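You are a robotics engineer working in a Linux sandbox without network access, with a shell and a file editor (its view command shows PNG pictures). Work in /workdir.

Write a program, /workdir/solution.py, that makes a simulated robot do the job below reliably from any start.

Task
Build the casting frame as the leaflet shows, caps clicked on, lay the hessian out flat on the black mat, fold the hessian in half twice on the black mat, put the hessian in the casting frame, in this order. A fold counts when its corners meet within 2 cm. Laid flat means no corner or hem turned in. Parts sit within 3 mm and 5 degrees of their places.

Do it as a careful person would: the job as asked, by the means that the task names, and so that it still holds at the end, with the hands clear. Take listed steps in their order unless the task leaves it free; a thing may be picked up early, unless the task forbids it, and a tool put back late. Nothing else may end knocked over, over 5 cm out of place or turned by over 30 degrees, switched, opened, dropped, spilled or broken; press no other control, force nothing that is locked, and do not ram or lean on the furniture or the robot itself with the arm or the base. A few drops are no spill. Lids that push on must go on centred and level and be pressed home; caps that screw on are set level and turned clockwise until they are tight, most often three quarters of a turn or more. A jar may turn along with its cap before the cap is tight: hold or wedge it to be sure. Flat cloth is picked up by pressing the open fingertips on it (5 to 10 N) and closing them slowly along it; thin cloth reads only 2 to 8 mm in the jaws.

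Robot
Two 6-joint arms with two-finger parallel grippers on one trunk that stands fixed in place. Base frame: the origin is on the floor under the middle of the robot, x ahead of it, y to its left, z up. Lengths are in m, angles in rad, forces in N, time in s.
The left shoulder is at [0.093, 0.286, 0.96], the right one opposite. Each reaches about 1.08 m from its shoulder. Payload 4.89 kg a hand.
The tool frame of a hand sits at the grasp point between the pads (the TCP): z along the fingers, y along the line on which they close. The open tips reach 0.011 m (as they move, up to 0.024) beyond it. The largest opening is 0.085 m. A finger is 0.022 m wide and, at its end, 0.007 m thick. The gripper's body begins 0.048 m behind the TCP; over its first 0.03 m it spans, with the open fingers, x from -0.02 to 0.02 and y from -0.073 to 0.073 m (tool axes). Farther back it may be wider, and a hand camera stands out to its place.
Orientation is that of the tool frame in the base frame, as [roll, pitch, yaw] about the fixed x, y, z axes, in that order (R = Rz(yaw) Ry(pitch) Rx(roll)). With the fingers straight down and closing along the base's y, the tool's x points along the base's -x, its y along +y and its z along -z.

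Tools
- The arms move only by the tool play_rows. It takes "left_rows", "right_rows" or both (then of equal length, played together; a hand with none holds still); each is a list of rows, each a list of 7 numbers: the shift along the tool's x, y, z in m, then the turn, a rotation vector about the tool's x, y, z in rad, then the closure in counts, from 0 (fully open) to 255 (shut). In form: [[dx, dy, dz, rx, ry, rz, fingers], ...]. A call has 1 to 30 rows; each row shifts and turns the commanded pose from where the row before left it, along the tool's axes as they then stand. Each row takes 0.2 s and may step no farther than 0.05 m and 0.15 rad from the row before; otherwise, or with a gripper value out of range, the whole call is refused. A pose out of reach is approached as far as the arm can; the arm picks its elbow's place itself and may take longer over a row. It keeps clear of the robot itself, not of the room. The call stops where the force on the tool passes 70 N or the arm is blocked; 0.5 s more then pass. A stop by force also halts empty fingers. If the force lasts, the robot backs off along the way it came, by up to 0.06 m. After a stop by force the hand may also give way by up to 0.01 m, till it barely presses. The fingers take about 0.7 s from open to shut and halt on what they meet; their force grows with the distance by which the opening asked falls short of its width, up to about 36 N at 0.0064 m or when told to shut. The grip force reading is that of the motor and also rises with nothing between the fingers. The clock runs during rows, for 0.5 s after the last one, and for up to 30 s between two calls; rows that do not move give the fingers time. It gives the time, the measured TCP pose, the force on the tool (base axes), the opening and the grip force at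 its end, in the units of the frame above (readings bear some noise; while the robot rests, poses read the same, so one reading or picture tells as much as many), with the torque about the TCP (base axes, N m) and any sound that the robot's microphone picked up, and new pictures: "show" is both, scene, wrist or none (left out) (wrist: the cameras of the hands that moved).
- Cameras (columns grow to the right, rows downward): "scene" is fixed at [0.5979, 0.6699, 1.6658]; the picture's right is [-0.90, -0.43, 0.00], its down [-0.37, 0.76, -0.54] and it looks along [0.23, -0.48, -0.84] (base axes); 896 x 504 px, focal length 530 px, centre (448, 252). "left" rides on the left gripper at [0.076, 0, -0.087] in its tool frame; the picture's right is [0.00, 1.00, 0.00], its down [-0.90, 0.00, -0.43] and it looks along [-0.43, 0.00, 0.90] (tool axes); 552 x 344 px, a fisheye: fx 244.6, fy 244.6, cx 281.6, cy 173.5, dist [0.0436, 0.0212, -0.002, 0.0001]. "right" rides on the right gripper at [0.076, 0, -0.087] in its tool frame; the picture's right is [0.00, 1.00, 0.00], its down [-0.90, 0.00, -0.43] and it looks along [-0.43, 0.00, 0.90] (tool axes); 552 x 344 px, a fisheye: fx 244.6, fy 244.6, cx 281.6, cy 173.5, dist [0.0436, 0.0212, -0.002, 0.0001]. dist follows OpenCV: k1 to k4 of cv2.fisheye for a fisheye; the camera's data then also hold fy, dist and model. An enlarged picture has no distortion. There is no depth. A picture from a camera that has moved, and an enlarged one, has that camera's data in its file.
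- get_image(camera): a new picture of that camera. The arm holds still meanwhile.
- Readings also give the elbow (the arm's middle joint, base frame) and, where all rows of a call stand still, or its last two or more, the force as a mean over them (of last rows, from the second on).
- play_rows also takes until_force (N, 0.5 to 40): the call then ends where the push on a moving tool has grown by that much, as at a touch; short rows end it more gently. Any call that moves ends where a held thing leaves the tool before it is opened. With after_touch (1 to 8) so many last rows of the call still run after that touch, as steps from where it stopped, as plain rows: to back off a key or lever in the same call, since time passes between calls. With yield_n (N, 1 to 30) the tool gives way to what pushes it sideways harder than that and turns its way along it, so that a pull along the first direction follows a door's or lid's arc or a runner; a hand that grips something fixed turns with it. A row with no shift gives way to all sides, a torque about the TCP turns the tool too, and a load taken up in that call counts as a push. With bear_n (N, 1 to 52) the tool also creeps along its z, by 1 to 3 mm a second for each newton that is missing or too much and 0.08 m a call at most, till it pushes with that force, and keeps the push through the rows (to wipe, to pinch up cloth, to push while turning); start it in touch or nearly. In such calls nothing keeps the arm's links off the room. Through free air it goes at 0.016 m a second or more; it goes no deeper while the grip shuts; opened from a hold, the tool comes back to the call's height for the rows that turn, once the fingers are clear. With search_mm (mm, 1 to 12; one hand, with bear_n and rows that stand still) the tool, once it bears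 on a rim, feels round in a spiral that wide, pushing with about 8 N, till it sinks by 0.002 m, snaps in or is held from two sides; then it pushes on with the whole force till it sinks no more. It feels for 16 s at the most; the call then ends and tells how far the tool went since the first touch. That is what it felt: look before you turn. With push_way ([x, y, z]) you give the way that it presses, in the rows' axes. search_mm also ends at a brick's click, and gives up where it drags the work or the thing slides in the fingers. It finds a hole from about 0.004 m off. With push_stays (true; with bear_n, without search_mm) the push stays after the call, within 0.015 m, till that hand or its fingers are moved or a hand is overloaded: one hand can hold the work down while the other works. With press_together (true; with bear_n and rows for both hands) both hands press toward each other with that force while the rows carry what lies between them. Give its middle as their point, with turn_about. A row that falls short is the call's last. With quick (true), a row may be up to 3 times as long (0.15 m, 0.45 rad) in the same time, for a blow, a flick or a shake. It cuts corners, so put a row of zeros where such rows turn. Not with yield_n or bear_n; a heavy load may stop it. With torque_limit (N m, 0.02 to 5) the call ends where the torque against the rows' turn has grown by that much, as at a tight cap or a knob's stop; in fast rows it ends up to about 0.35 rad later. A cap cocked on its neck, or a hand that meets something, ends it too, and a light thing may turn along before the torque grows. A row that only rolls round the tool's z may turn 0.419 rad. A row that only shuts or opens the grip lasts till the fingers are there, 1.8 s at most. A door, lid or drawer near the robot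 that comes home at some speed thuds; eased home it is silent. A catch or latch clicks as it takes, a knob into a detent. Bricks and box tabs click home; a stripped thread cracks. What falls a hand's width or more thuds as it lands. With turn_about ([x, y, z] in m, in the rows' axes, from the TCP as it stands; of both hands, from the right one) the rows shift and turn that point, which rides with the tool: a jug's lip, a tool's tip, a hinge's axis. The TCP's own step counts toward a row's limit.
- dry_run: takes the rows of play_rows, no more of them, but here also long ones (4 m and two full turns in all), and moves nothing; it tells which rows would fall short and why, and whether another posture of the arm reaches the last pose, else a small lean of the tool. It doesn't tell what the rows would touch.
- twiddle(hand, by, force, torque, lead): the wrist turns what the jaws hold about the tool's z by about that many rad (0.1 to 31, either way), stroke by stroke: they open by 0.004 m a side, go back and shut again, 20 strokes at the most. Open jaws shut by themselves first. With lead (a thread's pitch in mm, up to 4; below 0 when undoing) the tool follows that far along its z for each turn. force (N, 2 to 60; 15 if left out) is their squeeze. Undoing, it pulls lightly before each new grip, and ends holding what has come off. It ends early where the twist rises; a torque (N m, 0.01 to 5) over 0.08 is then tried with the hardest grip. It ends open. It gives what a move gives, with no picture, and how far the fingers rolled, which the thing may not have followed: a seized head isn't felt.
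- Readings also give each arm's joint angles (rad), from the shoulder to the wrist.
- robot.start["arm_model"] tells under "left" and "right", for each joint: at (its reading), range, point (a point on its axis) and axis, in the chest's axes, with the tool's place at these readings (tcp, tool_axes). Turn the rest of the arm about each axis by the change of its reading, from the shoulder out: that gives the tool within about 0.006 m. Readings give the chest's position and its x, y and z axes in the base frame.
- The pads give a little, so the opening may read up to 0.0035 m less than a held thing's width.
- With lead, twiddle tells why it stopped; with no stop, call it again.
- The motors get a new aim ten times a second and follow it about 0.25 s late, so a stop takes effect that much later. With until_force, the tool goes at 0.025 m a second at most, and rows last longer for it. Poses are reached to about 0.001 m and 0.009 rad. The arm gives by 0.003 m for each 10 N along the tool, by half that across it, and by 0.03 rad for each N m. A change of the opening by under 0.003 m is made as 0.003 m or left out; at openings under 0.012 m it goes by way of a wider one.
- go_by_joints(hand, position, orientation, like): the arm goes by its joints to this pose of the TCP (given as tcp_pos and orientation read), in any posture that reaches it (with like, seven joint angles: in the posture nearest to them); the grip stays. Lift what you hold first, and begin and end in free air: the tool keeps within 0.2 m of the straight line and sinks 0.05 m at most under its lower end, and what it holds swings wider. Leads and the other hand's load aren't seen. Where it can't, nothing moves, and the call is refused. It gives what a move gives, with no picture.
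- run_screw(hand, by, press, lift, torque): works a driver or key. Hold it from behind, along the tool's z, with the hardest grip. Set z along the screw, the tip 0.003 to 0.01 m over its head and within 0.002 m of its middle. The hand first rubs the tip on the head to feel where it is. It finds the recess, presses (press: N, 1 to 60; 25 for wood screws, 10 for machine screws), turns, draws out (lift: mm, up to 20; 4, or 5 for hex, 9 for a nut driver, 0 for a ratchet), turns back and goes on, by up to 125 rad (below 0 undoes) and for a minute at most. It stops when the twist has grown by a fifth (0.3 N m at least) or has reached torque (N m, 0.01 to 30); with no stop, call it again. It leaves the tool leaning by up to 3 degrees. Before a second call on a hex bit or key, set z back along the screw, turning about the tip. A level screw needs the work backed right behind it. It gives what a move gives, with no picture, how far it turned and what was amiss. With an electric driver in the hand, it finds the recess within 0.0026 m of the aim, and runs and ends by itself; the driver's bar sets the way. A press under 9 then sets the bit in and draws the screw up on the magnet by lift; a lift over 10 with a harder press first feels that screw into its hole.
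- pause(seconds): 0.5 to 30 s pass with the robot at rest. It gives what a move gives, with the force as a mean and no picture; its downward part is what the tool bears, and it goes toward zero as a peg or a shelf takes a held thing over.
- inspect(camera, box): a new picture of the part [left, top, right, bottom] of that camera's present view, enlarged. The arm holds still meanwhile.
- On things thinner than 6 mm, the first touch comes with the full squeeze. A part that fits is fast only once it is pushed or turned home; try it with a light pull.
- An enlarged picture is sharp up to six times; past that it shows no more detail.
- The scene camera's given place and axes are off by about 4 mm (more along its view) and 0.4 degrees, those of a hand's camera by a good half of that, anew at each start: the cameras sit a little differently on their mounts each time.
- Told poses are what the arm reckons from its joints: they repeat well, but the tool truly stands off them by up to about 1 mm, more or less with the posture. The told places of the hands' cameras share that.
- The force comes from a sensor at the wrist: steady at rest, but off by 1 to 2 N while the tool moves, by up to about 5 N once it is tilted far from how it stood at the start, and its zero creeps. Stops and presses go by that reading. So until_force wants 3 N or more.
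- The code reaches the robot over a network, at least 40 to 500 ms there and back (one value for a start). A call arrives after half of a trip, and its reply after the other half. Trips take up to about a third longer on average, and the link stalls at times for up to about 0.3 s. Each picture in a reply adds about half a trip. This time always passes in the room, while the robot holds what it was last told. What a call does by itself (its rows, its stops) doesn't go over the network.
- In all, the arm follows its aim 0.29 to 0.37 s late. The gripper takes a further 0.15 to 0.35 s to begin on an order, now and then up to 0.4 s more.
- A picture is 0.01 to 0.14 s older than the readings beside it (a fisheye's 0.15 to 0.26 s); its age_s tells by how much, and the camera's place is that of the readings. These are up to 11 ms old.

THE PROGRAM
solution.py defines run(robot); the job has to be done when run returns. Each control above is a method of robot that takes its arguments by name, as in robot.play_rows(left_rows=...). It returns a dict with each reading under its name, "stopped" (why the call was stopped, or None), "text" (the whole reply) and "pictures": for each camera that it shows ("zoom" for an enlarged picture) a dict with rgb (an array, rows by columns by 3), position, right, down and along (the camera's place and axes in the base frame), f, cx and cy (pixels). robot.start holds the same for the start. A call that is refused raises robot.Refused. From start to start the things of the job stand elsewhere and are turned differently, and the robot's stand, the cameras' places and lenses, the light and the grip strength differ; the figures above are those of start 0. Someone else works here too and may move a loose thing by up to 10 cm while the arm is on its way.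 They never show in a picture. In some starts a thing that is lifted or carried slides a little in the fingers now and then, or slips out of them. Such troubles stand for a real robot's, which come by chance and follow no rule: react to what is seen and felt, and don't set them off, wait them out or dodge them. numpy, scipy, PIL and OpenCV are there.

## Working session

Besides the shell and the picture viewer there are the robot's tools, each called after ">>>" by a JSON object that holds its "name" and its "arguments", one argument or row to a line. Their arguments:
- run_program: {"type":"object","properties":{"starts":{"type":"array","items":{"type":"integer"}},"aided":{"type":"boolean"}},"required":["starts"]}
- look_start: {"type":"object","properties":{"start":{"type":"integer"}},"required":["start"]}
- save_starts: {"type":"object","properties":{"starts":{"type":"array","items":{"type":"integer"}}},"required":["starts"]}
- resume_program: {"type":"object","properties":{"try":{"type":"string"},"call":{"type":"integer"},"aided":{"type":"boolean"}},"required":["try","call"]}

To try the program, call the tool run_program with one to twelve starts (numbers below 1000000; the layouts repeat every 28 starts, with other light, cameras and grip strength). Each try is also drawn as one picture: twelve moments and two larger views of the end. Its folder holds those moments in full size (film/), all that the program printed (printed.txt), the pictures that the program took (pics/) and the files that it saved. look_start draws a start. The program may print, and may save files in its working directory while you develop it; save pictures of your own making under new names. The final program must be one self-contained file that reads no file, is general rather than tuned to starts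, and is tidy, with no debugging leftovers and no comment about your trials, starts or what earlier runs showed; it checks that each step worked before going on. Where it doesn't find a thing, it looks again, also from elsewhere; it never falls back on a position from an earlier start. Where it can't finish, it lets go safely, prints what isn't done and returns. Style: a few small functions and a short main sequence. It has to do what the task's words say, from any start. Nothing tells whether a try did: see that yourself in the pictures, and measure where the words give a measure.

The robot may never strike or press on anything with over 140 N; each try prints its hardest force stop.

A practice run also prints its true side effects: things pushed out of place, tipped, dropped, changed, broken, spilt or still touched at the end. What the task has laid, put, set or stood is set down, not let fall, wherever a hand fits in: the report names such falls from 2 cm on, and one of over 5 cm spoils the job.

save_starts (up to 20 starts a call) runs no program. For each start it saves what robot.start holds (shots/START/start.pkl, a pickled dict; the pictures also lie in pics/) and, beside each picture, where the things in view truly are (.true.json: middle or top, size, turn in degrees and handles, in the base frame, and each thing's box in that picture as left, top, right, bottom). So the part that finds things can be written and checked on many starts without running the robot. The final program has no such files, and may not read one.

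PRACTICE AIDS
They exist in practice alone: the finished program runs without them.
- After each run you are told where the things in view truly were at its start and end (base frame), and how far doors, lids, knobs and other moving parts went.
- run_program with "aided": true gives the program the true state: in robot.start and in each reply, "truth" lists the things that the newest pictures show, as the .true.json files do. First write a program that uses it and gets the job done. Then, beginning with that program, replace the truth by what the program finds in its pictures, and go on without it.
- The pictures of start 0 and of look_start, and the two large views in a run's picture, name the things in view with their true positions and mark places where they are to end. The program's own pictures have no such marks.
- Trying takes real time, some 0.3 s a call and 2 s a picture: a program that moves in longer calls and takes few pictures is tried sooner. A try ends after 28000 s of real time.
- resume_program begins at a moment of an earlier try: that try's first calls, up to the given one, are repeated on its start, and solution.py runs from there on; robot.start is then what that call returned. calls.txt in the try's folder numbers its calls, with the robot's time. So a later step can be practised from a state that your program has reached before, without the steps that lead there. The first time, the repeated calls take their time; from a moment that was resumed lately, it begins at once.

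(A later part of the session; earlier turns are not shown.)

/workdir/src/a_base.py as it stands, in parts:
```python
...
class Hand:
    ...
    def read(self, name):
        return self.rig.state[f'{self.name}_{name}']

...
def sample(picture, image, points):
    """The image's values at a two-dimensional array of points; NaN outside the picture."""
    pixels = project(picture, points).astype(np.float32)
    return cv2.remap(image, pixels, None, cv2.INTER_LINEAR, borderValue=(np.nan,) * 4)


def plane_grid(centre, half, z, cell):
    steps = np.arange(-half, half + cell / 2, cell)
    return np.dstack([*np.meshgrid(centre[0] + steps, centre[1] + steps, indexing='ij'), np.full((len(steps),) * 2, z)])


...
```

>>> {"name": "run_program", "arguments": {
  "starts": [145,146,147,148,149,150,151,152,153,154,155,156],
  "aided": false
}}

```text
start 145: the program ran to its end; ended at 941 s after 467 calls; force stops 0; side effects: none; picture: runs/144_start145/film.png
truly, at the start (base frame, m): long fence middle [0.934, 0.347, 0.758], turned -86.0 degrees; short fence middle [0.987, 0.051, 0.758], turned -88.0 degrees; long fence middle [0.993, 0.315, 0.758], turned -97.0 degrees; short fence middle [1.03, 0.02, 0.758], turned -90.0 degrees; pin cap middle [0.646, 0.475, 0.749], turned -5.0 degrees; pin cap middle [0.774, 0.486, 0.749], turned -21.0 degrees; pin cap middle [0.706, 0.49, 0.749], turned 7.0 degrees; pin cap middle [0.828, 0.503, 0.749], turned -2.0 degrees; hessian middle [0.782, -0.016, 0.759], its own corners [[0.764, 0.093, 0.743], [0.796, -0.004, 0.743], [0.867, -0.114, 0.743], [0.679, -0.031, 0.743]], 35% lying open; black mat top [0.785, -0.015, 0.742], turned -90.0 degrees; casting frame top [0.77, 0.305, 0.761], turned -90.0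 degrees; red peg middle [0.79, -0.26, 0.748], turned -95.0 degrees
truly, at the end (base frame, m): long fence middle [0.771, 0.211, 0.776], turned 0.0 degrees; short fence middle [0.661, 0.305, 0.776], turned -90.0 degrees; long fence middle [0.771, 0.399, 0.776], turned 0.0 degrees; short fence middle [0.879, 0.305, 0.776], turned -90.0 degrees; pin cap middle [0.878, 0.212, 0.803], turned -5.0 degrees; pin cap middle [0.662, 0.212, 0.803], turned -22.0 degrees; pin cap middle [0.878, 0.398, 0.803], turned 8.0 degrees; pin cap middle [0.662, 0.398, 0.803], turned -2.0 degrees; hessian middle [0.771, 0.31, 0.765], its own corners [[0.705, 0.369, 0.762], [0.699, 0.362, 0.763], [0.708, 0.366, 0.766], [0.706, 0.363, 0.767]], 27% lying open; black mat top [0.785, -0.015, 0.742], turned -90.0 degrees; casting frame top [0.77, 0.305, 0.761], turned -90.0 degrees; red peg middle [0.79, -0.26, 0.748], turned -95.0 degrees; yellow peg middle [0.85, -0.26, 0.748], turned -86.0 degrees; grey t-shirt middle [0.894, -0.53, 0.742], its own corners (two of the hem, then the upper outer ends) [[0.634, -0.712, 0.742], [0.634, -0.348, 0.743], [1.021, -0.255, 0.743], [1.021, -0.805, 0.743]], the middle of its top edge [1.118, -0.53, 0.742], 100% lying open

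start 146: the program ran to its end; ended at 836 s after 453 calls; force stops 0; side effects: none; picture: runs/144_start146/film.png
truly, at the start (base frame, m): long fence middle [0.948, 0.293, 0.759], turned -88.0 degrees; short fence middle [0.981, 0.041, 0.758], turned -92.0 degrees; long fence middle [1.025, 0.312, 0.758], turned -103.0 degrees; short fence middle [1.03, 0.056, 0.758], turned -93.0 degrees; pin cap middle [0.62, 0.449, 0.749], turned 13.0 degrees; pin cap middle [0.749, 0.456, 0.749], turned -32.0 degrees; pin cap middle [0.746, 0.497, 0.749], turned 23.0 degrees; pin cap middle [0.942, 0.473, 0.749], turned 10.0 degrees; hessian middle [0.782, -0.016, 0.759], its own corners [[0.764, 0.093, 0.743], [0.796, -0.004, 0.743], [0.867, -0.114, 0.743], [0.679, -0.031, 0.743]], 35% lying open; black mat top [0.785, -0.015, 0.742], turned -90.0 degrees; casting frame top [0.77, 0.305, 0.761], turned -90.0 degrees; red peg middle [0.79, -0.26, 0.748], turned -95.0 degrees; yellow peg middle [0.85, -0.26, 0.748], turned -86.0 degrees
truly, at the end (base frame, m): long fence middle [0.77, 0.211, 0.776], turned 0.0 degrees; short fence middle [0.661, 0.306, 0.776], turned -90.0 degrees; long fence middle [0.771, 0.398, 0.776], turned 0.0 degrees; short fence middle [0.879, 0.304, 0.776], turned -90.0 degrees; pin cap middle [0.878, 0.212, 0.803], turned 13.0 degrees; pin cap middle [0.662, 0.212, 0.803], turned -31.0 degrees; pin cap middle [0.878, 0.398, 0.803], turned 24.0 degrees; pin cap middle [0.662, 0.398, 0.803], turned 10.0 degrees; hessian middle [0.767, 0.309, 0.764], its own corners [[0.705, 0.368, 0.762], [0.694, 0.363, 0.762], [0.696, 0.363, 0.764], [0.707, 0.364, 0.768]], 28% lying open; black mat top [0.785, -0.015, 0.742],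 turned -90.0 degrees; casting frame top [0.77, 0.305, 0.761], turned -90.0 degrees; red peg middle [0.79, -0.26, 0.748], turned -95.0 degrees; yellow peg middle [0.85, -0.26, 0.748], turned -86.0 degrees; grey t-shirt middle [0.894, -0.53, 0.742], its own corners (two of the hem, then the upper outer ends) [[0.634, -0.712, 0.742], [0.634, -0.348, 0.743], [1.021, -0.255, 0.743], [1.021, -0.805, 0.743]], the middle of its top edge [1.118, -0.53, 0.742], 100% lying open

start 147: the program ran to its end; ended at 1157 s after 562 calls; force stops 0; side effects: none; picture: runs/144_start147/film.png
truly, at the start (base frame, m): long fence middle [0.943, 0.278, 0.759], turned -85.0 degrees; short fence middle [0.982, 0.015, 0.758], turned -92.0 degrees; long fence middle [0.998, 0.296, 0.758], turned -86.0 degrees; short fence middle [1.03, 0.02, 0.758], turned -90.0 degrees; pin cap middle [0.642, 0.486, 0.749], turned -10.0 degrees; pin cap middle [0.697, 0.462, 0.749], turned -15.0 degrees; pin cap middle [0.921, 0.476, 0.749], turned 12.0 degrees; pin cap middle [0.74, 0.494, 0.749], turned -4.0 degrees; hessian middle [0.782, -0.016, 0.759], its own corners [[0.764, 0.093, 0.743], [0.796, -0.004, 0.743], [0.867, -0.114, 0.743], [0.679, -0.031, 0.743]], 35% lying open; black mat top [0.785, -0.015, 0.742], turned -90.0 degrees; casting frame top [0.77, 0.305, 0.761], turned -90.0 degrees
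truly, at the end (base frame, m): long fence middle [0.77, 0.212, 0.776], turned 0.0 degrees; short fence middle [0.661, 0.306, 0.776], turned -90.0 degrees; long fence middle [0.771, 0.399, 0.776], turned 0.0 degrees; short fence middle [0.879, 0.304, 0.776], turned -90.0 degrees; pin cap middle [0.878, 0.212, 0.803], turned -11.0 degrees; pin cap middle [0.878, 0.398, 0.803], turned -17.0 degrees; pin cap middle [0.662, 0.398, 0.803], turned 15.0 degrees; pin cap middle [0.662, 0.212, 0.803], turned -6.0 degrees; hessian middle [0.769, 0.31, 0.765], its own corners [[0.703, 0.367, 0.762], [0.697, 0.362, 0.764], [0.7, 0.364, 0.767], [0.708, 0.365, 0.768]], 27% lying open; black mat top [0.785, -0.015, 0.742], turned -90.0 degrees; casting frame top [0.77, 0.305, 0.761], turned -90.0 degrees; red peg middle [0.79, -0.26, 0.748], turned -95.0 degrees; yellow peg middle [0.85, -0.26, 0.748], turned -86.0 degrees; grey t-shirt middle [0.894, -0.53, 0.742], its own corners (two of the hem, then the upper outer ends) [[0.634, -0.712, 0.742], [0.634, -0.348, 0.743], [1.021, -0.255, 0.743], [1.021, -0.805, 0.743]], the middle of its top edge [1.118, -0.53, 0.742], 100% lying open

start 148: the program ran to its end; ended at 3286 s after 1481 calls; force stops 0; side effects: none; picture: runs/144_start148/film.png
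truly, at the start (base frame, m): long fence middle [0.953, 0.33, 0.758], turned -88.0 degrees; short fence middle [0.985, 0.023, 0.758], turned -88.0 degrees; long fence middle [1.026, 0.291, 0.758], turned -91.0 degrees; short fence middle [1.03, 0.02, 0.758], turned -90.0 degrees; pin cap middle [0.656, 0.474, 0.749], turned -30.0 degrees; pin cap middle [0.733, 0.471, 0.749], turned -27.0 degrees; pin cap middle [0.806, 0.451, 0.749], turned 3.0 degrees; pin cap middle [0.921, 0.483, 0.749], turned -10.0 degrees; hessian middle [0.782, -0.016, 0.759], its own corners [[0.764, 0.093, 0.743], [0.796, -0.004, 0.743], [0.867, -0.114, 0.743], [0.679, -0.031, 0.743]], 35% lying open; black mat top [0.785, -0.015, 0.742], turned -90.0 degrees; casting frame top [0.77, 0.305, 0.761], turned -90.0 degrees; red peg middle [0.79, -0.26, 0.748], turned -95.0 degrees; yellow peg middle [0.85, -0.26, 0.748], turned -86.0 degrees
truly, at the end (base frame, m): long fence middle [0.77, 0.211, 0.776], turned 0.0 degrees; short fence middle [0.661, 0.305, 0.776], turned -90.0 degrees; long fence middle [0.769, 0.398, 0.776], turned 0.0 degrees; short fence middle [0.879, 0.306, 0.776], turned -90.0 degrees; pin cap middle [0.878, 0.212, 0.803], turned -29.0 degrees; pin cap middle [0.878, 0.398, 0.803], turned -26.0 degrees; pin cap middle [0.662, 0.398, 0.803], turned 3.0 degrees; pin cap middle [0.662, 0.212, 0.803], turned -10.0 degrees; hessian middle [0.79, 0.042, 0.763], its own corners [[0.802, -0.036, 0.743], [0.801, 0.108, 0.743], [0.742, 0.083, 0.748], [0.797, -0.062, 0.755]], 26% lying open; black mat top [0.785, -0.015, 0.742], turned -90.0 degrees; casting frame top [0.77, 0.305, 0.761], turned -90.0 degrees; red peg middle [0.79, -0.26, 0.748], turned -95.0 degrees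; yellow peg middle [0.85, -0.26, 0.748], turned -86.0 degrees; grey t-shirt middle [0.894, -0.53, 0.742], its own corners (two of the hem, then the upper outer ends) [[0.634, -0.712, 0.742], [0.634, -0.348, 0.743], [1.021, -0.255, 0.743], [1.021, -0.805, 0.743]], the middle of its top edge [1.118, -0.53, 0.742], 100% lying open
Not done: lay out and fold the hessian and put it in the frame (the hessian kept slipping).

start 149: the program ran to its end; ended at 890 s after 480 calls; force stops 0; side effects: none; picture: runs/144_start149/film.png
truly, at the start (base frame, m): long fence middle [0.958, 0.301, 0.758], turned -90.0 degrees; short fence middle [0.987, 0.039, 0.758], turned -95.0 degrees; long fence middle [0.993, 0.302, 0.758], turned -90.0 degrees; short fence middle [1.03, 0.02, 0.758], turned -90.0 degrees; pin cap middle [0.662, 0.451, 0.749], turned 19.0 degrees; pin cap middle [0.716, 0.491, 0.749], turned 28.0 degrees; pin cap middle [0.801, 0.481, 0.749], turned -32.0 degrees; pin cap middle [0.843, 0.459, 0.749], turned 21.0 degrees; hessian middle [0.782, -0.016, 0.759], its own corners [[0.764, 0.093, 0.743], [0.796, -0.004, 0.743], [0.867, -0.114, 0.743], [0.679, -0.031, 0.743]], 35% lying open; black mat top [0.785, -0.015, 0.742], turned -90.0 degrees; casting frame top [0.77, 0.305, 0.761], turned -90.0 degrees; red peg middle [0.79, -0.26, 0.748], turned -95.0 degrees
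truly, at the end (base frame, m): long fence middle [0.771, 0.211, 0.776], turned 0.0 degrees; short fence middle [0.661, 0.304, 0.776], turned -90.0 degrees; long fence middle [0.77, 0.399, 0.776], turned 0.0 degrees; short fence middle [0.878, 0.305, 0.776], turned -90.0 degrees; pin cap middle [0.878, 0.212, 0.803], turned 24.0 degrees; pin cap middle [0.878, 0.398, 0.803], turned 26.0 degrees; pin cap middle [0.662, 0.212, 0.803], turned -29.0 degrees; pin cap middle [0.662, 0.398, 0.803], turned 22.0 degrees; hessian middle [0.776, 0.308, 0.768], its own corners [[0.823, 0.366, 0.763], [0.701, 0.362, 0.762], [0.703, 0.365, 0.767], [0.707, 0.363, 0.768]], 27% lying open; black mat top [0.785, -0.015, 0.742], turned -90.0 degrees; casting frame top [0.77, 0.305, 0.761], turned -90.0 degrees; red peg middle [0.79, -0.26, 0.748], turned -95.0 degrees; yellow peg middle [0.85, -0.26, 0.748], turned -86.0 degrees; grey t-shirt middle [0.894, -0.53, 0.742], its own corners (two of the hem, then the upper outer ends) [[0.634, -0.712, 0.742], [0.634, -0.348, 0.743], [1.021, -0.255, 0.743], [1.021, -0.805, 0.743]], the middle of its top edge [1.118, -0.53, 0.742], 100% lying open

start 150: the program ran to its end; ended at 867 s after 454 calls; force stops 0; side effects: none; picture: runs/144_start150/film.png
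truly, at the start (base frame, m): long fence middle [0.953, 0.342, 0.758], turned -88.0 degrees; short fence middle [0.98, 0.02, 0.758], turned -90.0 degrees; long fence middle [1.017, 0.282, 0.758], turned -96.0 degrees; short fence middle [1.03, 0.02, 0.758], turned -90.0 degrees; pin cap middle [0.634, 0.468, 0.749], turned 38.0 degrees; pin cap middle [0.753, 0.497, 0.749], turned 8.0 degrees; pin cap middle [0.811, 0.475, 0.749], turned 1.0 degrees; pin cap middle [0.893, 0.449, 0.749], turned -10.0 degrees; hessian middle [0.782, -0.016, 0.759], its own corners [[0.764, 0.093, 0.743], [0.796, -0.004, 0.743], [0.867, -0.114, 0.743], [0.679, -0.031, 0.743]], 35% lying open; black mat top [0.785, -0.015, 0.742], turned -90.0 degrees; casting frame top [0.77, 0.305, 0.761], turned -90.0 degrees; red peg middle [0.79, -0.26, 0.748], turned -95.0 degrees
truly, at the end (base frame, m): long fence middle [0.771, 0.212, 0.776], turned 0.0 degrees; short fence middle [0.661, 0.304, 0.776], turned -90.0 degrees; long fence middle [0.77, 0.399, 0.776], turned 0.0 degrees; short fence middle [0.879, 0.305, 0.776], turned -90.0 degrees; pin cap middle [0.878, 0.212, 0.803], turned 38.0 degrees; pin cap middle [0.878, 0.398, 0.803], turned 8.0 degrees; pin cap middle [0.662, 0.212, 0.803], turned 1.0 degrees; pin cap middle [0.662, 0.398, 0.803], turned -10.0 degrees; hessian middle [0.77, 0.306, 0.765], its own corners [[0.704, 0.363, 0.762], [0.698, 0.36, 0.763], [0.703, 0.363, 0.764], [0.706, 0.363, 0.767]], 27% lying open; black mat top [0.785, -0.015, 0.742], turned -90.0 degrees; casting frame top [0.77, 0.305, 0.761], turned -90.0 degrees; red peg middle [0.79, -0.26, 0.748], turned -95.0 degrees; yellow peg middle [0.85, -0.26, 0.748], turned -86.0 degrees; grey t-shirt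 middle [0.894, -0.53, 0.742], its own corners (two of the hem, then the upper outer ends) [[0.634, -0.712, 0.742], [0.634, -0.348, 0.743], [1.021, -0.255, 0.743], [1.021, -0.805, 0.743]], the middle of its top edge [1.118, -0.53, 0.742], 100% lying open

start 151: the program ran to its end; ended at 789 s after 447 calls; force stops 0; side effects: none; picture: runs/144_start151/film.png
truly, at the start (base frame, m): long fence middle [0.939, 0.339, 0.758], turned -89.0 degrees; short fence middle [0.977, 0.027, 0.758], turned -90.0 degrees; long fence middle [1.011, 0.31, 0.758], turned -96.0 degrees; short fence middle [1.012, 0.051, 0.758], turned -90.0 degrees; pin cap middle [0.71, 0.507, 0.749], turned -17.0 degrees; pin cap middle [0.674, 0.468, 0.749], turned -26.0 degrees; pin cap middle [0.76, 0.472, 0.749], turned 24.0 degrees; pin cap middle [0.869, 0.5, 0.749], turned 18.0 degrees; hessian middle [0.782, -0.016, 0.759], its own corners [[0.764, 0.093, 0.743], [0.796, -0.004, 0.743], [0.867, -0.114, 0.743], [0.679, -0.031, 0.743]], 35% lying open; black mat top [0.785, -0.015, 0.742], turned -90.0 degrees; casting frame top [0.77, 0.305, 0.761], turned -90.0 degrees; red peg middle [0.79, -0.26, 0.748], turned -95.0 degrees; yellow peg middle [0.85, -0.26, 0.748], turned -86.0 degrees
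truly, at the end (base frame, m): long fence middle [0.77, 0.211, 0.776], turned 0.0 degrees; short fence middle [0.661, 0.306, 0.776], turned -90.0 degrees; long fence middle [0.771, 0.399, 0.776], turned 0.0 degrees; short fence middle [0.878, 0.305, 0.776], turned -90.0 degrees; pin cap middle [0.878, 0.398, 0.803], turned -17.0 degrees; pin cap middle [0.878, 0.212, 0.803], turned -24.0 degrees; pin cap middle [0.662, 0.212, 0.803], turned 24.0 degrees; pin cap middle [0.662, 0.398, 0.803], turned 20.0 degrees; hessian middle [0.771, 0.307, 0.765], its own corners [[0.704, 0.365, 0.762], [0.7, 0.362, 0.763], [0.706, 0.365, 0.766], [0.707, 0.362, 0.767]], 26% lying open; black mat top [0.785, -0.015, 0.742], turned -90.0 degrees; casting frame top [0.77, 0.305, 0.761], turned -90.0 degrees; red peg middle [0.79, -0.26, 0.748], turned -95.0 degrees; yellow peg middle [0.85, -0.26, 0.748], turned -86.0 degrees; grey t-shirt middle [0.894, -0.53, 0.742], its own corners (two of the hem, then the upper outer ends) [[0.634, -0.712, 0.742], [0.634, -0.348, 0.743], [1.021, -0.255, 0.743], [1.021, -0.805, 0.743]], the middle of its top edge [1.118, -0.53, 0.742], 100% lying open

start 152: the program ran to its end; ended at 3624 s after 1656 calls; force stops 1, the hardest at 75 N; side effects: none; picture: runs/144_start152/film.png
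truly, at the start (base frame, m): long fence middle [0.939, 0.346, 0.758], turned -89.0 degrees; short fence middle [0.985, 0.018, 0.758], turned -95.0 degrees; long fence middle [1.008, 0.295, 0.758], turned -93.0 degrees; short fence middle [1.032, 0.027, 0.758], turned -90.0 degrees; pin cap middle [0.633, 0.465, 0.749], turned 22.0 degrees; pin cap middle [0.685, 0.471, 0.749], turned 23.0 degrees; pin cap middle [0.752, 0.497, 0.749], turned -32.0 degrees; pin cap middle [0.793, 0.481, 0.749], turned 14.0 degrees; hessian middle [0.782, -0.016, 0.759], its own corners [[0.764, 0.093, 0.743], [0.796, -0.004, 0.743], [0.867, -0.114, 0.743], [0.679, -0.031, 0.743]], 35% lying open; black mat top [0.785, -0.015, 0.742], turned -90.0 degrees; casting frame top [0.77, 0.305, 0.761], turned -90.0 degrees
truly, at the end (base frame, m): long fence middle [0.771, 0.212, 0.776], turned 0.0 degrees; short fence middle [0.879, 0.305, 0.776], turned -90.0 degrees; long fence middle [0.771, 0.399, 0.776], turned 0.0 degrees; short fence middle [0.661, 0.305, 0.776], turned -90.0 degrees; pin cap middle [0.878, 0.212, 0.803], turned 23.0 degrees; pin cap middle [0.878, 0.398, 0.803], turned 23.0 degrees; pin cap middle [0.662, 0.212, 0.803], turned -33.0 degrees; pin cap middle [0.662, 0.398, 0.803], turned 14.0 degrees; hessian middle [0.779, 0.307, 0.77], its own corners [[0.697, 0.363, 0.762], [0.71, 0.366, 0.766], [0.706, 0.363, 0.774], [0.767, 0.352, 0.762]], 28% lying open; black mat top [0.785, -0.015, 0.742], turned -90.0 degrees; casting frame top [0.77, 0.305, 0.761], turned -90.0 degrees; red peg middle [0.79, -0.262, 0.748], turned -95.0 degrees; yellow peg middle [0.85, -0.26, 0.748], turned -86.0 degrees; grey t-shirt middle [0.894, -0.53, 0.742], its own corners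 (two of the hem, then the upper outer ends) [[0.634, -0.712, 0.742], [0.634, -0.348, 0.743], [1.021, -0.255, 0.743], [1.021, -0.805, 0.743]], the middle of its top edge [1.118, -0.53, 0.742], 100% lying open

start 153: the program ran to its end; ended at 1164 s after 577 calls; force stops 0; side effects: none; picture: runs/144_start153/film.png
truly, at the start (base frame, m): long fence middle [0.953, 0.307, 0.758], turned -92.0 degrees; short fence middle [0.992, 0.048, 0.758], turned -92.0 degrees; long fence middle [1.035, 0.297, 0.758], turned -90.0 degrees; short fence middle [1.031, 0.048, 0.758], turned -90.0 degrees; pin cap middle [0.64, 0.452, 0.749], turned 11.0 degrees; pin cap middle [0.809, 0.508, 0.749], turned 4.0 degrees; pin cap middle [0.789, 0.464, 0.749], turned -32.0 degrees; pin cap middle [0.95, 0.473, 0.749], turned -7.0 degrees; hessian middle [0.782, -0.016, 0.759], its own corners [[0.764, 0.093, 0.743], [0.796, -0.004, 0.743], [0.867, -0.114, 0.743], [0.679, -0.031, 0.743]], 35% lying open; black mat top [0.785, -0.015, 0.742], turned -90.0 degrees; casting frame top [0.77, 0.305, 0.761], turned -90.0 degrees; red peg middle [0.79, -0.26, 0.748], turned -95.0 degrees; yellow peg middle [0.85, -0.26, 0.748], turned -86.0 degrees
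truly, at the end (base frame, m): long fence middle [0.771, 0.211, 0.776], turned 0.0 degrees; short fence middle [0.879, 0.306, 0.776], turned -90.0 degrees; long fence middle [0.771, 0.399, 0.776], turned 0.0 degrees; short fence middle [0.661, 0.305, 0.776], turned -90.0 degrees; pin cap middle [0.878, 0.212, 0.803], turned 11.0 degrees; pin cap middle [0.662, 0.212, 0.803], turned 5.0 degrees; pin cap middle [0.878, 0.398, 0.803], turned -31.0 degrees; pin cap middle [0.662, 0.398, 0.803], turned -8.0 degrees; hessian middle [0.782, 0.308, 0.772], its own corners [[0.801, 0.369, 0.762], [0.712, 0.364, 0.762], [0.711, 0.364, 0.764], [0.711, 0.362, 0.765]], 26% lying open; black mat top [0.785, -0.015, 0.742], turned -90.0 degrees; casting frame top [0.77, 0.305, 0.761], turned -90.0 degrees; red peg middle [0.79, -0.26, 0.748], turned -95.0 degrees; yellow peg middle [0.85, -0.26, 0.748], turned -86.0 degrees; grey t-shirt middle [0.894, -0.53, 0.742], its own corners (two of the hem, then the upper outer ends) [[0.634, -0.712, 0.742], [0.634, -0.348, 0.743], [1.021, -0.255, 0.743], [1.021, -0.805, 0.743]], the middle of its top edge [1.118, -0.53, 0.742], 100% lying open

start 154: the program ran to its end; ended at 454 s after 264 calls; force stops 0; side effects: none; picture: runs/144_start154/film.png
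truly, at the start (base frame, m): long fence middle [0.951, 0.282, 0.759], turned -91.0 degrees; short fence middle [0.987, 0.015, 0.758], turned -85.0 degrees; long fence middle [0.991, 0.344, 0.758], turned -92.0 degrees; short fence middle [1.03, 0.02, 0.758], turned -90.0 degrees; pin cap middle [0.68, 0.445, 0.749], turned 0.0 degrees; pin cap middle [0.754, 0.458, 0.749], turned 27.0 degrees; pin cap middle [0.757, 0.508, 0.749], turned -36.0 degrees; pin cap middle [0.845, 0.449, 0.749], turned -5.0 degrees; hessian middle [0.782, -0.016, 0.759], its own corners [[0.764, 0.093, 0.743], [0.796, -0.004, 0.743], [0.867, -0.114, 0.743], [0.679, -0.031, 0.743]], 35% lying open; black mat top [0.785, -0.015, 0.742], turned -90.0 degrees; casting frame top [0.77, 0.305, 0.761], turned -90.0 degrees; red peg middle [0.79, -0.26, 0.748], turned -95.0 degrees
truly, at the end (base frame, m): long fence middle [0.771, 0.213, 0.776], turned 0.0 degrees; short fence middle [1.038, 0.15, 0.749], turned -78.0 degrees; long fence middle [0.771, 0.399, 0.776], turned 0.0 degrees; short fence middle [1.074, 0.011, 0.758], turned -100.0 degrees; pin cap middle [0.68, 0.445, 0.749], turned 0.0 degrees; pin cap middle [0.754, 0.458, 0.749], turned 27.0 degrees; pin cap middle [0.757, 0.508, 0.749], turned -36.0 degrees; pin cap middle [0.845, 0.449, 0.749], turned -5.0 degrees; hessian middle [0.782, -0.016, 0.759], its own corners [[0.764, 0.093, 0.743], [0.796, -0.004, 0.743], [0.867, -0.114, 0.743], [0.679, -0.031, 0.743]], 35% lying open; black mat top [0.785, -0.015, 0.742], turned -90.0 degrees; casting frame top [0.77, 0.305, 0.761], turned -90.0 degrees; red peg middle [0.79, -0.26, 0.748], turned -95.0 degrees; yellow peg middle [0.85, -0.26, 0.748], turned -86.0 degrees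; grey t-shirt middle [0.894, -0.53, 0.742], its own corners (two of the hem, then the upper outer ends) [[0.634, -0.712, 0.742], [0.634, -0.348, 0.743], [1.021, -0.255, 0.743], [1.021, -0.805, 0.743]], the middle of its top edge [1.118, -0.53, 0.742], 100% lying open
Not done: build the casting frame; lay out and fold the hessian and put it in the frame (a short fence is out of reach).

start 155: the program ran to its end; ended at 844 s after 440 calls; force stops 0; side effects: none; picture: runs/144_start155/film.png
truly, at the start (base frame, m): long fence middle [0.933, 0.284, 0.759], turned -87.0 degrees; short fence middle [0.988, 0.039, 0.758], turned -91.0 degrees; long fence middle [1.007, 0.314, 0.758], turned -94.0 degrees; short fence middle [1.03, 0.029, 0.758], turned -91.0 degrees; pin cap middle [0.76, 0.505, 0.749], turned 25.0 degrees; pin cap middle [0.758, 0.463, 0.749], turned 3.0 degrees; pin cap middle [0.816, 0.489, 0.749], turned -3.0 degrees; pin cap middle [0.963, 0.45, 0.749], turned 29.0 degrees; hessian middle [0.782, -0.016, 0.759], its own corners [[0.764, 0.093, 0.743], [0.796, -0.004, 0.743], [0.867, -0.114, 0.743], [0.679, -0.031, 0.743]], 35% lying open; black mat top [0.785, -0.015, 0.742], turned -90.0 degrees; casting frame top [0.77, 0.305, 0.761], turned -90.0 degrees; red peg middle [0.79, -0.26, 0.748], turned -95.0 degrees; yellow peg middle [0.85, -0.26, 0.748], turned -86.0 degrees
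truly, at the end (base frame, m): long fence middle [0.771, 0.212, 0.776], turned 0.0 degrees; short fence middle [0.661, 0.306, 0.776], turned -90.0 degrees; long fence middle [0.769, 0.398, 0.776], turned 0.0 degrees; short fence middle [0.879, 0.305, 0.776], turned -90.0 degrees; pin cap middle [0.878, 0.398, 0.803], turned 25.0 degrees; pin cap middle [0.878, 0.212, 0.803], turned 3.0 degrees; pin cap middle [0.662, 0.212, 0.803], turned -13.0 degrees; pin cap middle [0.662, 0.398, 0.803], turned 28.0 degrees; hessian middle [0.778, 0.308, 0.768], its own corners [[0.827, 0.363, 0.764], [0.703, 0.363, 0.762], [0.703, 0.365, 0.763], [0.706, 0.361, 0.765]], 27% lying open; black mat top [0.785, -0.015, 0.742], turned -90.0 degrees; casting frame top [0.77, 0.305, 0.761], turned -90.0 degrees; red peg middle [0.79, -0.26, 0.748], turned -95.0 degrees; yellow peg middle [0.85, -0.26, 0.748], turned -86.0 degrees; grey t-shirt middle [0.894, -0.53, 0.742], its own corners (two of the hem, then the upper outer ends) [[0.634, -0.712, 0.742], [0.634, -0.348, 0.743], [1.021, -0.255, 0.743], [1.021, -0.805, 0.743]], the middle of its top edge [1.118, -0.53, 0.742], 100% lying open

start 156: the program ran to its end; ended at 3128 s after 1419 calls; force stops 0; side effects: none; picture: runs/144_start156/film.png
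truly, at the start (base frame, m): long fence middle [0.928, 0.333, 0.758], turned -89.0 degrees; short fence middle [0.991, 0.029, 0.758], turned -89.0 degrees; long fence middle [1.004, 0.333, 0.758], turned -87.0 degrees; short fence middle [1.029, 0.067, 0.758], turned -91.0 degrees; pin cap middle [0.641, 0.483, 0.749], turned 8.0 degrees; pin cap middle [0.718, 0.5, 0.749], turned 37.0 degrees; pin cap middle [0.794, 0.508, 0.749], turned -12.0 degrees; pin cap middle [0.749, 0.458, 0.749], turned 3.0 degrees; hessian middle [0.782, -0.016, 0.759], its own corners [[0.764, 0.093, 0.743], [0.796, -0.004, 0.743], [0.867, -0.114, 0.743], [0.679, -0.031, 0.743]], 35% lying open; black mat top [0.785, -0.015, 0.742], turned -90.0 degrees; casting frame top [0.77, 0.305, 0.761], turned -90.0 degrees; red peg middle [0.79, -0.26, 0.748], turned -95.0 degrees
truly, at the end (base frame, m): long fence middle [0.771, 0.212, 0.776], turned 0.0 degrees; short fence middle [0.661, 0.306, 0.776], turned -90.0 degrees; long fence middle [0.77, 0.399, 0.776], turned 180.0 degrees; short fence middle [0.879, 0.306, 0.776], turned -90.0 degrees; pin cap middle [0.878, 0.212, 0.803], turned 11.0 degrees; pin cap middle [0.878, 0.398, 0.803], turned 32.0 degrees; pin cap middle [0.662, 0.398, 0.803], turned -14.0 degrees; pin cap middle [0.662, 0.212, 0.803], turned 3.0 degrees; hessian middle [0.785, -0.076, 0.745], its own corners [[0.904, 0.058, 0.752], [0.68, 0.046, 0.765], [0.672, -0.219, 0.747], [0.896, -0.191, 0.743]], 94% lying open; black mat top [0.785, -0.015, 0.742], turned -90.0 degrees; casting frame top [0.77, 0.305, 0.761], turned -90.0 degrees; red peg middle [0.781, -0.267, 0.748], turned -80.0 degrees; yellow peg middle [0.851, -0.263, 0.748], turned -86.0 degrees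; grey t-shirt middle [0.894, -0.53, 0.742], its own corners (two of the hem, then the upper outer ends) [[0.634, -0.712, 0.742], [0.634, -0.348, 0.743], [1.021, -0.255, 0.743], [1.021, -0.805, 0.743]], the middle of its top edge [1.118, -0.53, 0.742], 100% lying open
Not done: lay out and fold the hessian and put it in the frame (the hessian would not lie flat).
```

```bash
cd /workdir && nproc && ls runs/144_start149 runs/144_start149/film && ls runs/144_start149/pics | tail -12 && tail -32 runs/144_start149/calls.txt | cut -c1-170; for s in 145 146 147 148 149 150 151 152 153 154 155 156; do echo $s $(stat -c %y runs/144_start$s/film.png | cut -c12-19) $(ls -l --time-style=+%T runs/144_start$s/pics | awk 'NR==2{print $6}'); done; cat sm.py; cat rect.py
```

```text
2
runs/144_start149:
calls.txt
film
film.png
pics
printed.txt
solution.py

runs/144_start149/film:
00_0s.png
01_41s.png
02_79s.png
03_106s.png
04_151s.png
05_208s.png
06_294s.png
07_408s.png
08_560s.png
09_659s.png
10_771s.png
11_890s.png
494_zoom.json
494_zoom.png
503_zoom.json
503_zoom.png
505_zoom.json
505_zoom.png
513_zoom.json
513_zoom.png
521_zoom.json
521_zoom.png
533_zoom.json
533_zoom.png
449 826.2 s play_rows
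450 826.3 s inspect
451 828.0 s play_rows
452 828.1 s inspect
453 830.2 s play_rows
454 832.6 s play_rows
455 834.1 s play_rows
456 836.3 s play_rows
457 837.4 s play_rows
458 838.5 s play_rows
459 840.3 s play_rows
460 840.4 s inspect
461 842.5 s play_rows
462 844.9 s play_rows
463 846.4 s play_rows
464 847.7 s play_rows
465 848.9 s play_rows
466 850.0 s play_rows
467 851.5 s play_rows
468 851.6 s inspect
469 856.9 s play_rows
470 858.6 s play_rows
471 861.2 s play_rows
472 863.7 s play_rows
473 868.6 s play_rows
474 874.0 s play_rows
475 879.9 s play_rows
476 881.2 s play_rows
477 883.8 s play_rows
478 887.5 s play_rows
479 887.6 s inspect
480 890.0 s play_rows
145 00:00:00 00:00:00
146 00:00:00 00:00:00
147 00:00:00 00:00:00
148 00:00:00 00:00:00
149 00:00:00 00:00:00
150 00:00:00 00:00:00
151 00:00:00 00:00:00
152 00:00:00 00:00:00
153 00:00:00 00:00:00
154 00:00:00 00:00:00
155 00:00:00 00:00:00
156 00:00:00 00:00:00
import sys,pickle,cv2,numpy as np,glob
# sm.py cols width run:pic ...
cols,w=int(sys.argv[1]),int(sys.argv[2]); ims=[]
for a in sys.argv[3:]:
    r,n=a.split(':'); d=glob.glob(f'runs/{r}*')[0] if '_' not in r else glob.glob('runs/'+r.replace('_','_start'))[0]
    p=pickle.load(open(f'{d}/p{int(n):03d}.pkl','rb')); im=p['rgb'][...,::-1]; im=cv2.resize(im,(w,w)) if im.shape[0]==im.shape[1] else cv2.resize(im,(w,int(w*im.shape[0]/im.shape[1])))
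    im=np.pad(im,((0,w-im.shape[0]),(0,0),(0,0))).copy(); cv2.putText(im,a,(4,14),0,0.5,(0,255,255),1); ims.append(im)
while len(ims)%cols: ims.append(ims[0]*0)
cv2.imwrite('v/a.jpg',np.vstack([np.hstack(ims[i:i+cols]) for i in range(0,len(ims),cols)]),[1,88])
import sys,glob,pickle,cv2,numpy as np
sys.path.insert(0,'/workdir'); from core import *
# rect.py cols x y half z run:pic ...
cols,x,y,h,z=int(sys.argv[1]),*map(float,sys.argv[2:6]); ims=[]
for a in sys.argv[6:]:
    r,n=a.split(':'); d=glob.glob(f'runs/{r}*')[0] if '_' not in r else glob.glob('runs/'+r.replace('_','_start'))[0]
    p=pickle.load(open(f'{d}/p{int(n):03d}.pkl','rb')); p=remounted(p,p['err']); cell=h/(800//cols if cols>2 else 250)
    g=plane_grid((x,y),h,z,cell); im=np.nan_to_num(sample(p,p['rgb'].astype(np.float32),g)); im=np.uint8(np.clip(im*190/np.percentile(im[...,0],90),0,255))[...,::-1].copy()
    t=[t for t in p['truth'] or [] if t['name']=='hessian']
    for i,col in ((1,(255,0,0)),(0,(255,255,0)),(3,(0,255,0)),(2,(0,0,255))) if t else ():
        q=on_plane(p,project(p,t[0]['own_corners'][i]),z); ij=((q-g[0,0])/cell)[:2]; cv2.circle(im,(int(ij[1]),int(ij[0])),2,col,-1)
    cv2.putText(im,a,(4,14),0,0.5,(0,255,255),1); ims.append(im)
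while len(ims)%cols: ims.append(ims[0]*0)
cv2.imwrite('v/a.jpg',np.vstack([np.hstack(ims[i:i+cols]) for i in range(0,len(ims),cols)]),[1,90])
```

```bash
cd /workdir && cat > uv.py <<'EOF'
import sys,glob,json,cv2,numpy as np
sys.path.insert(0,'/workdir'); from solution_144 import *
def names(s,run=144): return sorted(glob.glob(f'runs/{run}_start{s}/pics/*_zoom.png'),key=lambda f:int(f.split('/')[-1].split('_')[0]))
def load(f):
    j=json.load(open(f[:-3]+'json')); p={k:np.array(v) if isinstance(v,list) else v for k,v in j.items()}; p['rgb']=cv2.imread(f)[...,::-1].copy(); return p
def sheet(items,cols,w,rect=None,run=144):
    ims=[]
    for s,i in items:
        f=names(s,run)[i]; p=load(f)
        if rect:
            x,y,h,z=rect; g=plane_grid((x,y),h,z,2*h/w); im=np.nan_to_num(sample(p,p['rgb'].astype(np.float32),g)); im=np.uint8(np.clip(im*200/max(1,np.percentile(im[...,0],95)),0,255))
        else: im=p['rgb']
        im=cv2.resize(im[...,::-1],(w,w)).copy(); cv2.putText(im,f'{s}:{i}',(4,14),0,0.5,(0,255,255),1); ims.append(im)
    while len(ims)%cols: ims.append(ims[0]*0)
    cv2.imwrite('v/a.jpg',np.vstack([np.hstack(ims[i:i+cols]) for i in range(0,len(ims),cols)]),[1,88])
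EOF
python3 -c "
from uv import *
print(open(names(149)[-1][:-3]+'json').read()[:400])
for s in range(145,157): print(s,len(names(s)))
sheet([(s,-2) for s in (149,153,155,152,145,146,147,150,151)],5,320,(0.62,0.01,0.085,0.742)); import os; os.rename('v/a.jpg','v/b.jpg')
sheet([(s,-1) for s in (149,153,155,152,145,146,147,150,151)],5,300,(0.77,0.305,0.1,0.764))
"
```

```text
{"position": [0.6978, 0.3084, 1.0317], "right": [-0.001, 1.0, -0.0018], "down": [0.9031, 0.0016, 0.4294], "along": [0.4294, -0.0012, -0.9031], "f": 403.9, "cx": 277.4, "cy": 379.3, "age_s": 0.156}
145 46
146 45
147 52
148 168
149 46
150 45
151 45
152 197
153 69
154 33
155 49
156 168
```

View /workdir/v/b.jpg

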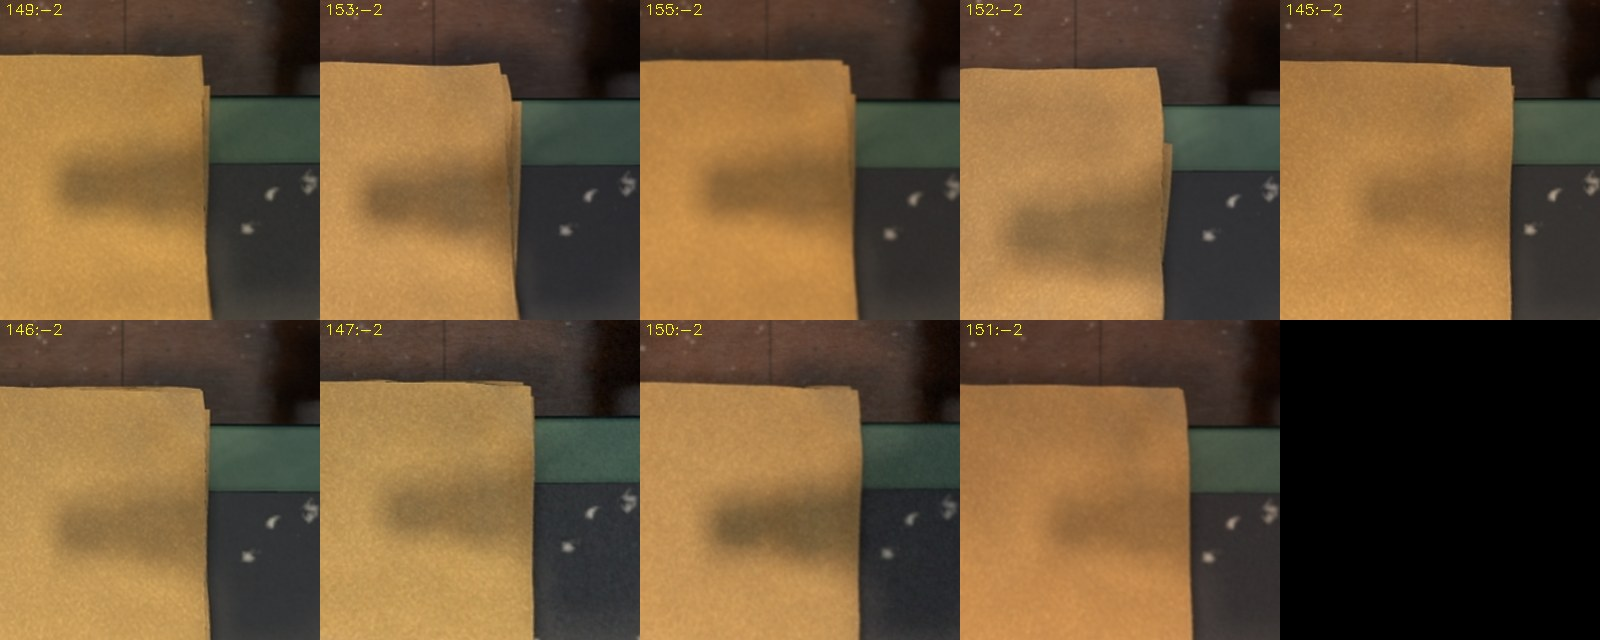

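View /workdir/v/a.jpg

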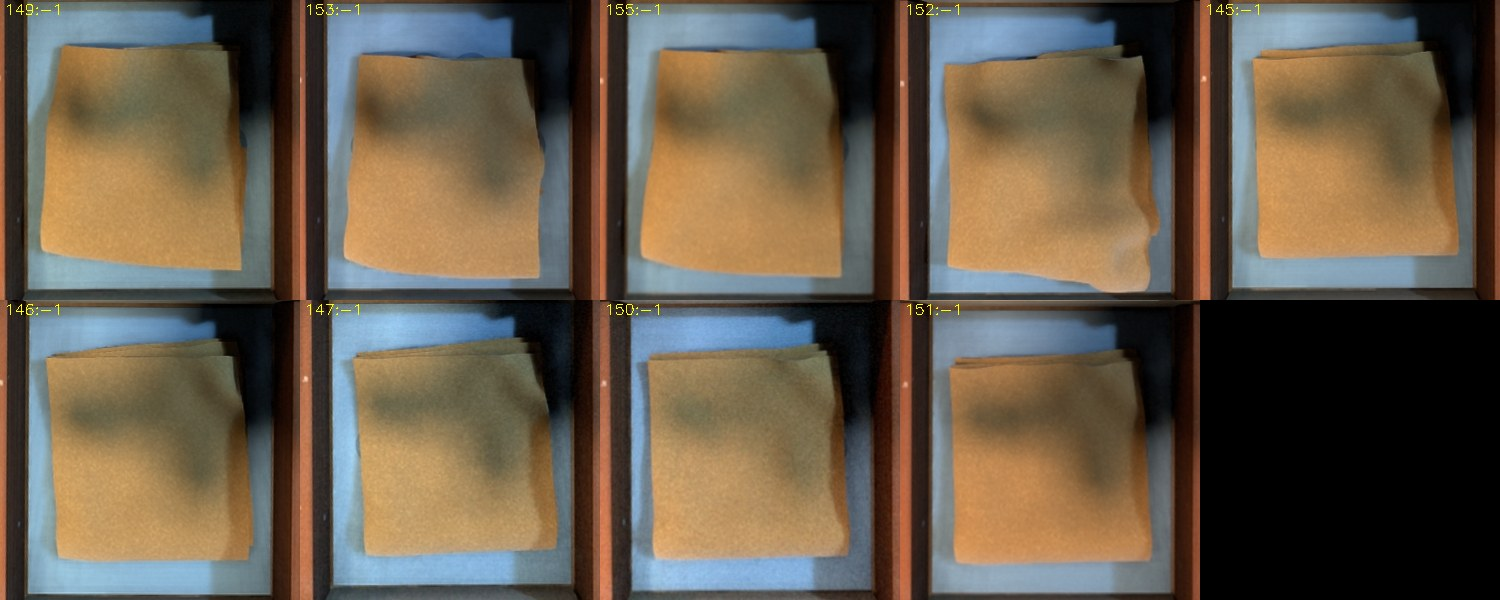

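```bash
cd /workdir && grep -h "faces" runs/141_start*/log.txt | cut -c1-260 | head -20; python3 -c "
from uv import *
sheet([(s,i) for s in (149,155,153,150) for i in range(-9,-1)],8,240,(0.675,0.02,0.125,0.742))
"
```

```text
[88 p15 335s] faces L[0.561  0.0229 0.751 ][-98.   66.7 -15.1] F[1.6, 2.4, 2.1] T[-0.33, 0.22, -0.35] w=0.0023 R[ 0.5602 -0.081   0.7518][98.2 66.8 15.3] F[3.1, -1.0, 2.4] T[-0.01, 0.27, 0.2] w=0.0026
[132 p22 540s] faces L[ 0.5587 -0.007   0.7449][-90.2  85.1  -0.1] F[2.4, 2.7, 3.3] T[-0.33, 0.27, -0.31] w=0.005
[89 p15 375s] faces L[0.5607 0.0186 0.751 ][-98.2  67.  -15.2] F[2.0, 0.3, -2.5] T[0.01, -0.17, 0.03] w=0.0032 R[ 0.5615 -0.0856  0.7524][98.3 67.2 15.4] F[1.7, -1.1, 1.5] T[0.17, -0.11, 0.16] w=0.0027
[135 p23 584s] faces L[ 0.559  -0.0097  0.7453][-91.5  85.   -2.2] F[2.3, 0.3, -2.5] T[0.06, -0.42, 0.13] w=0.0041
[88 p15 352s] faces L[0.5604 0.0184 0.7525][-97.9  66.7 -15.2] F[-2.4, -0.2, 3.8] T[0.09, 0.42, 0.13] w=0.0023 R[ 0.5601 -0.0855  0.7523][98.1 66.9 15.5] F[3.7, 1.1, 1.5] T[-0.15, 0.28, -0.01] w=0.0023
[136 p24 566s] faces L[ 0.5583 -0.0039  0.7457][-90.6  85.1  -0.9] F[-2.5, 0.4, 5.1] T[-0.02, 0.6, -0.02] w=0.004
[90 p15 373s] faces L[0.5589 0.0232 0.7527][-98.4  66.5 -15.4] F[3.3, 0.5, 2.4] T[0.05, 0.5, -0.1] w=0.0023 R[ 0.5594 -0.0826  0.7521][98.3 67.  15.6] F[0.9, 0.8, -0.4] T[0.0, 0.0, -0.02] w=0.0023
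[131 p21 563s] faces L[0.5579 0.001  0.7462][-91.3  85.   -1.6] F[5.1, -0.7, 2.0] T[0.0, 0.36, 0.22] w=0.0049
[458 p58 1831s] faces L[0.5618 0.0268 0.752 ][-97.9  66.9 -15.1] F[1.3, -4.8, 1.3] T[0.07, -0.5, 0.62] w=0.0024 R[ 0.5619 -0.0887  0.7524][98.1 67.  15.1] F[-0.2, 2.0, 5.9] T[-0.13, 0.0, -0.39] w=0.0027
[494 p64 2069s] faces L[ 0.5576 -0.012   0.745 ][-96.6  85.1 -10. ] F[1.3, -5.0, -0.8] T[-0.14, -0.57, 0.71] w=0.002
[89 p15 332s] faces L[0.5596 0.0159 0.7524][-97.9  66.7 -14.6] F[-0.8, -1.6, 2.5] T[0.11, 0.3, 0.31] w=0.0023 R[ 0.56   -0.087   0.7516][97.8 66.9 15.4] F[2.9, -0.7, -1.9] T[0.09, -0.15, 0.15] w=0.0023
[133 p22 548s] faces L[0.5573 0.0014 0.7457][-92.2  85.   -3.5] F[-0.1, -2.9, 4.8] T[-0.01, 0.39, 0.52] w=0.0032
[89 p15 367s] faces L[0.5597 0.0176 0.7528][-98.1  66.6 -15.4] F[1.2, -4.3, 1.0] T[0.28, 0.17, 0.47] w=0.0029 R[ 0.5605 -0.0868  0.753 ][98.2 66.4 15.3] F[-0.4, -0.1, -0.2] T[-0.01, -0.07, 0.03] w=0.0023
[132 p22 550s] faces L[ 0.5582 -0.0115  0.7467][-90.3  85.2  -0.6] F[2.7, -4.5, 2.1] T[0.04, 0.27, 0.53] w=0.0032
[90 p15 324s] faces L[0.5602 0.0212 0.7524][-98.2  67.  -15.2] F[-0.8, -3.6, 0.0] T[0.25, 0.1, 0.52] w=0.0023 R[ 0.5597 -0.0844  0.7527][97.9 66.9 15.2] F[0.9, 1.3, 1.0] T[-0.11, 0.2, -0.13] w=0.0023
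[134 p22 525s] faces L[ 0.5573 -0.0046  0.746 ][-88.9  85.1   1.4] F[0.1, -3.8, 1.1] T[0.12, 0.28, 0.53] w=0.0053
```

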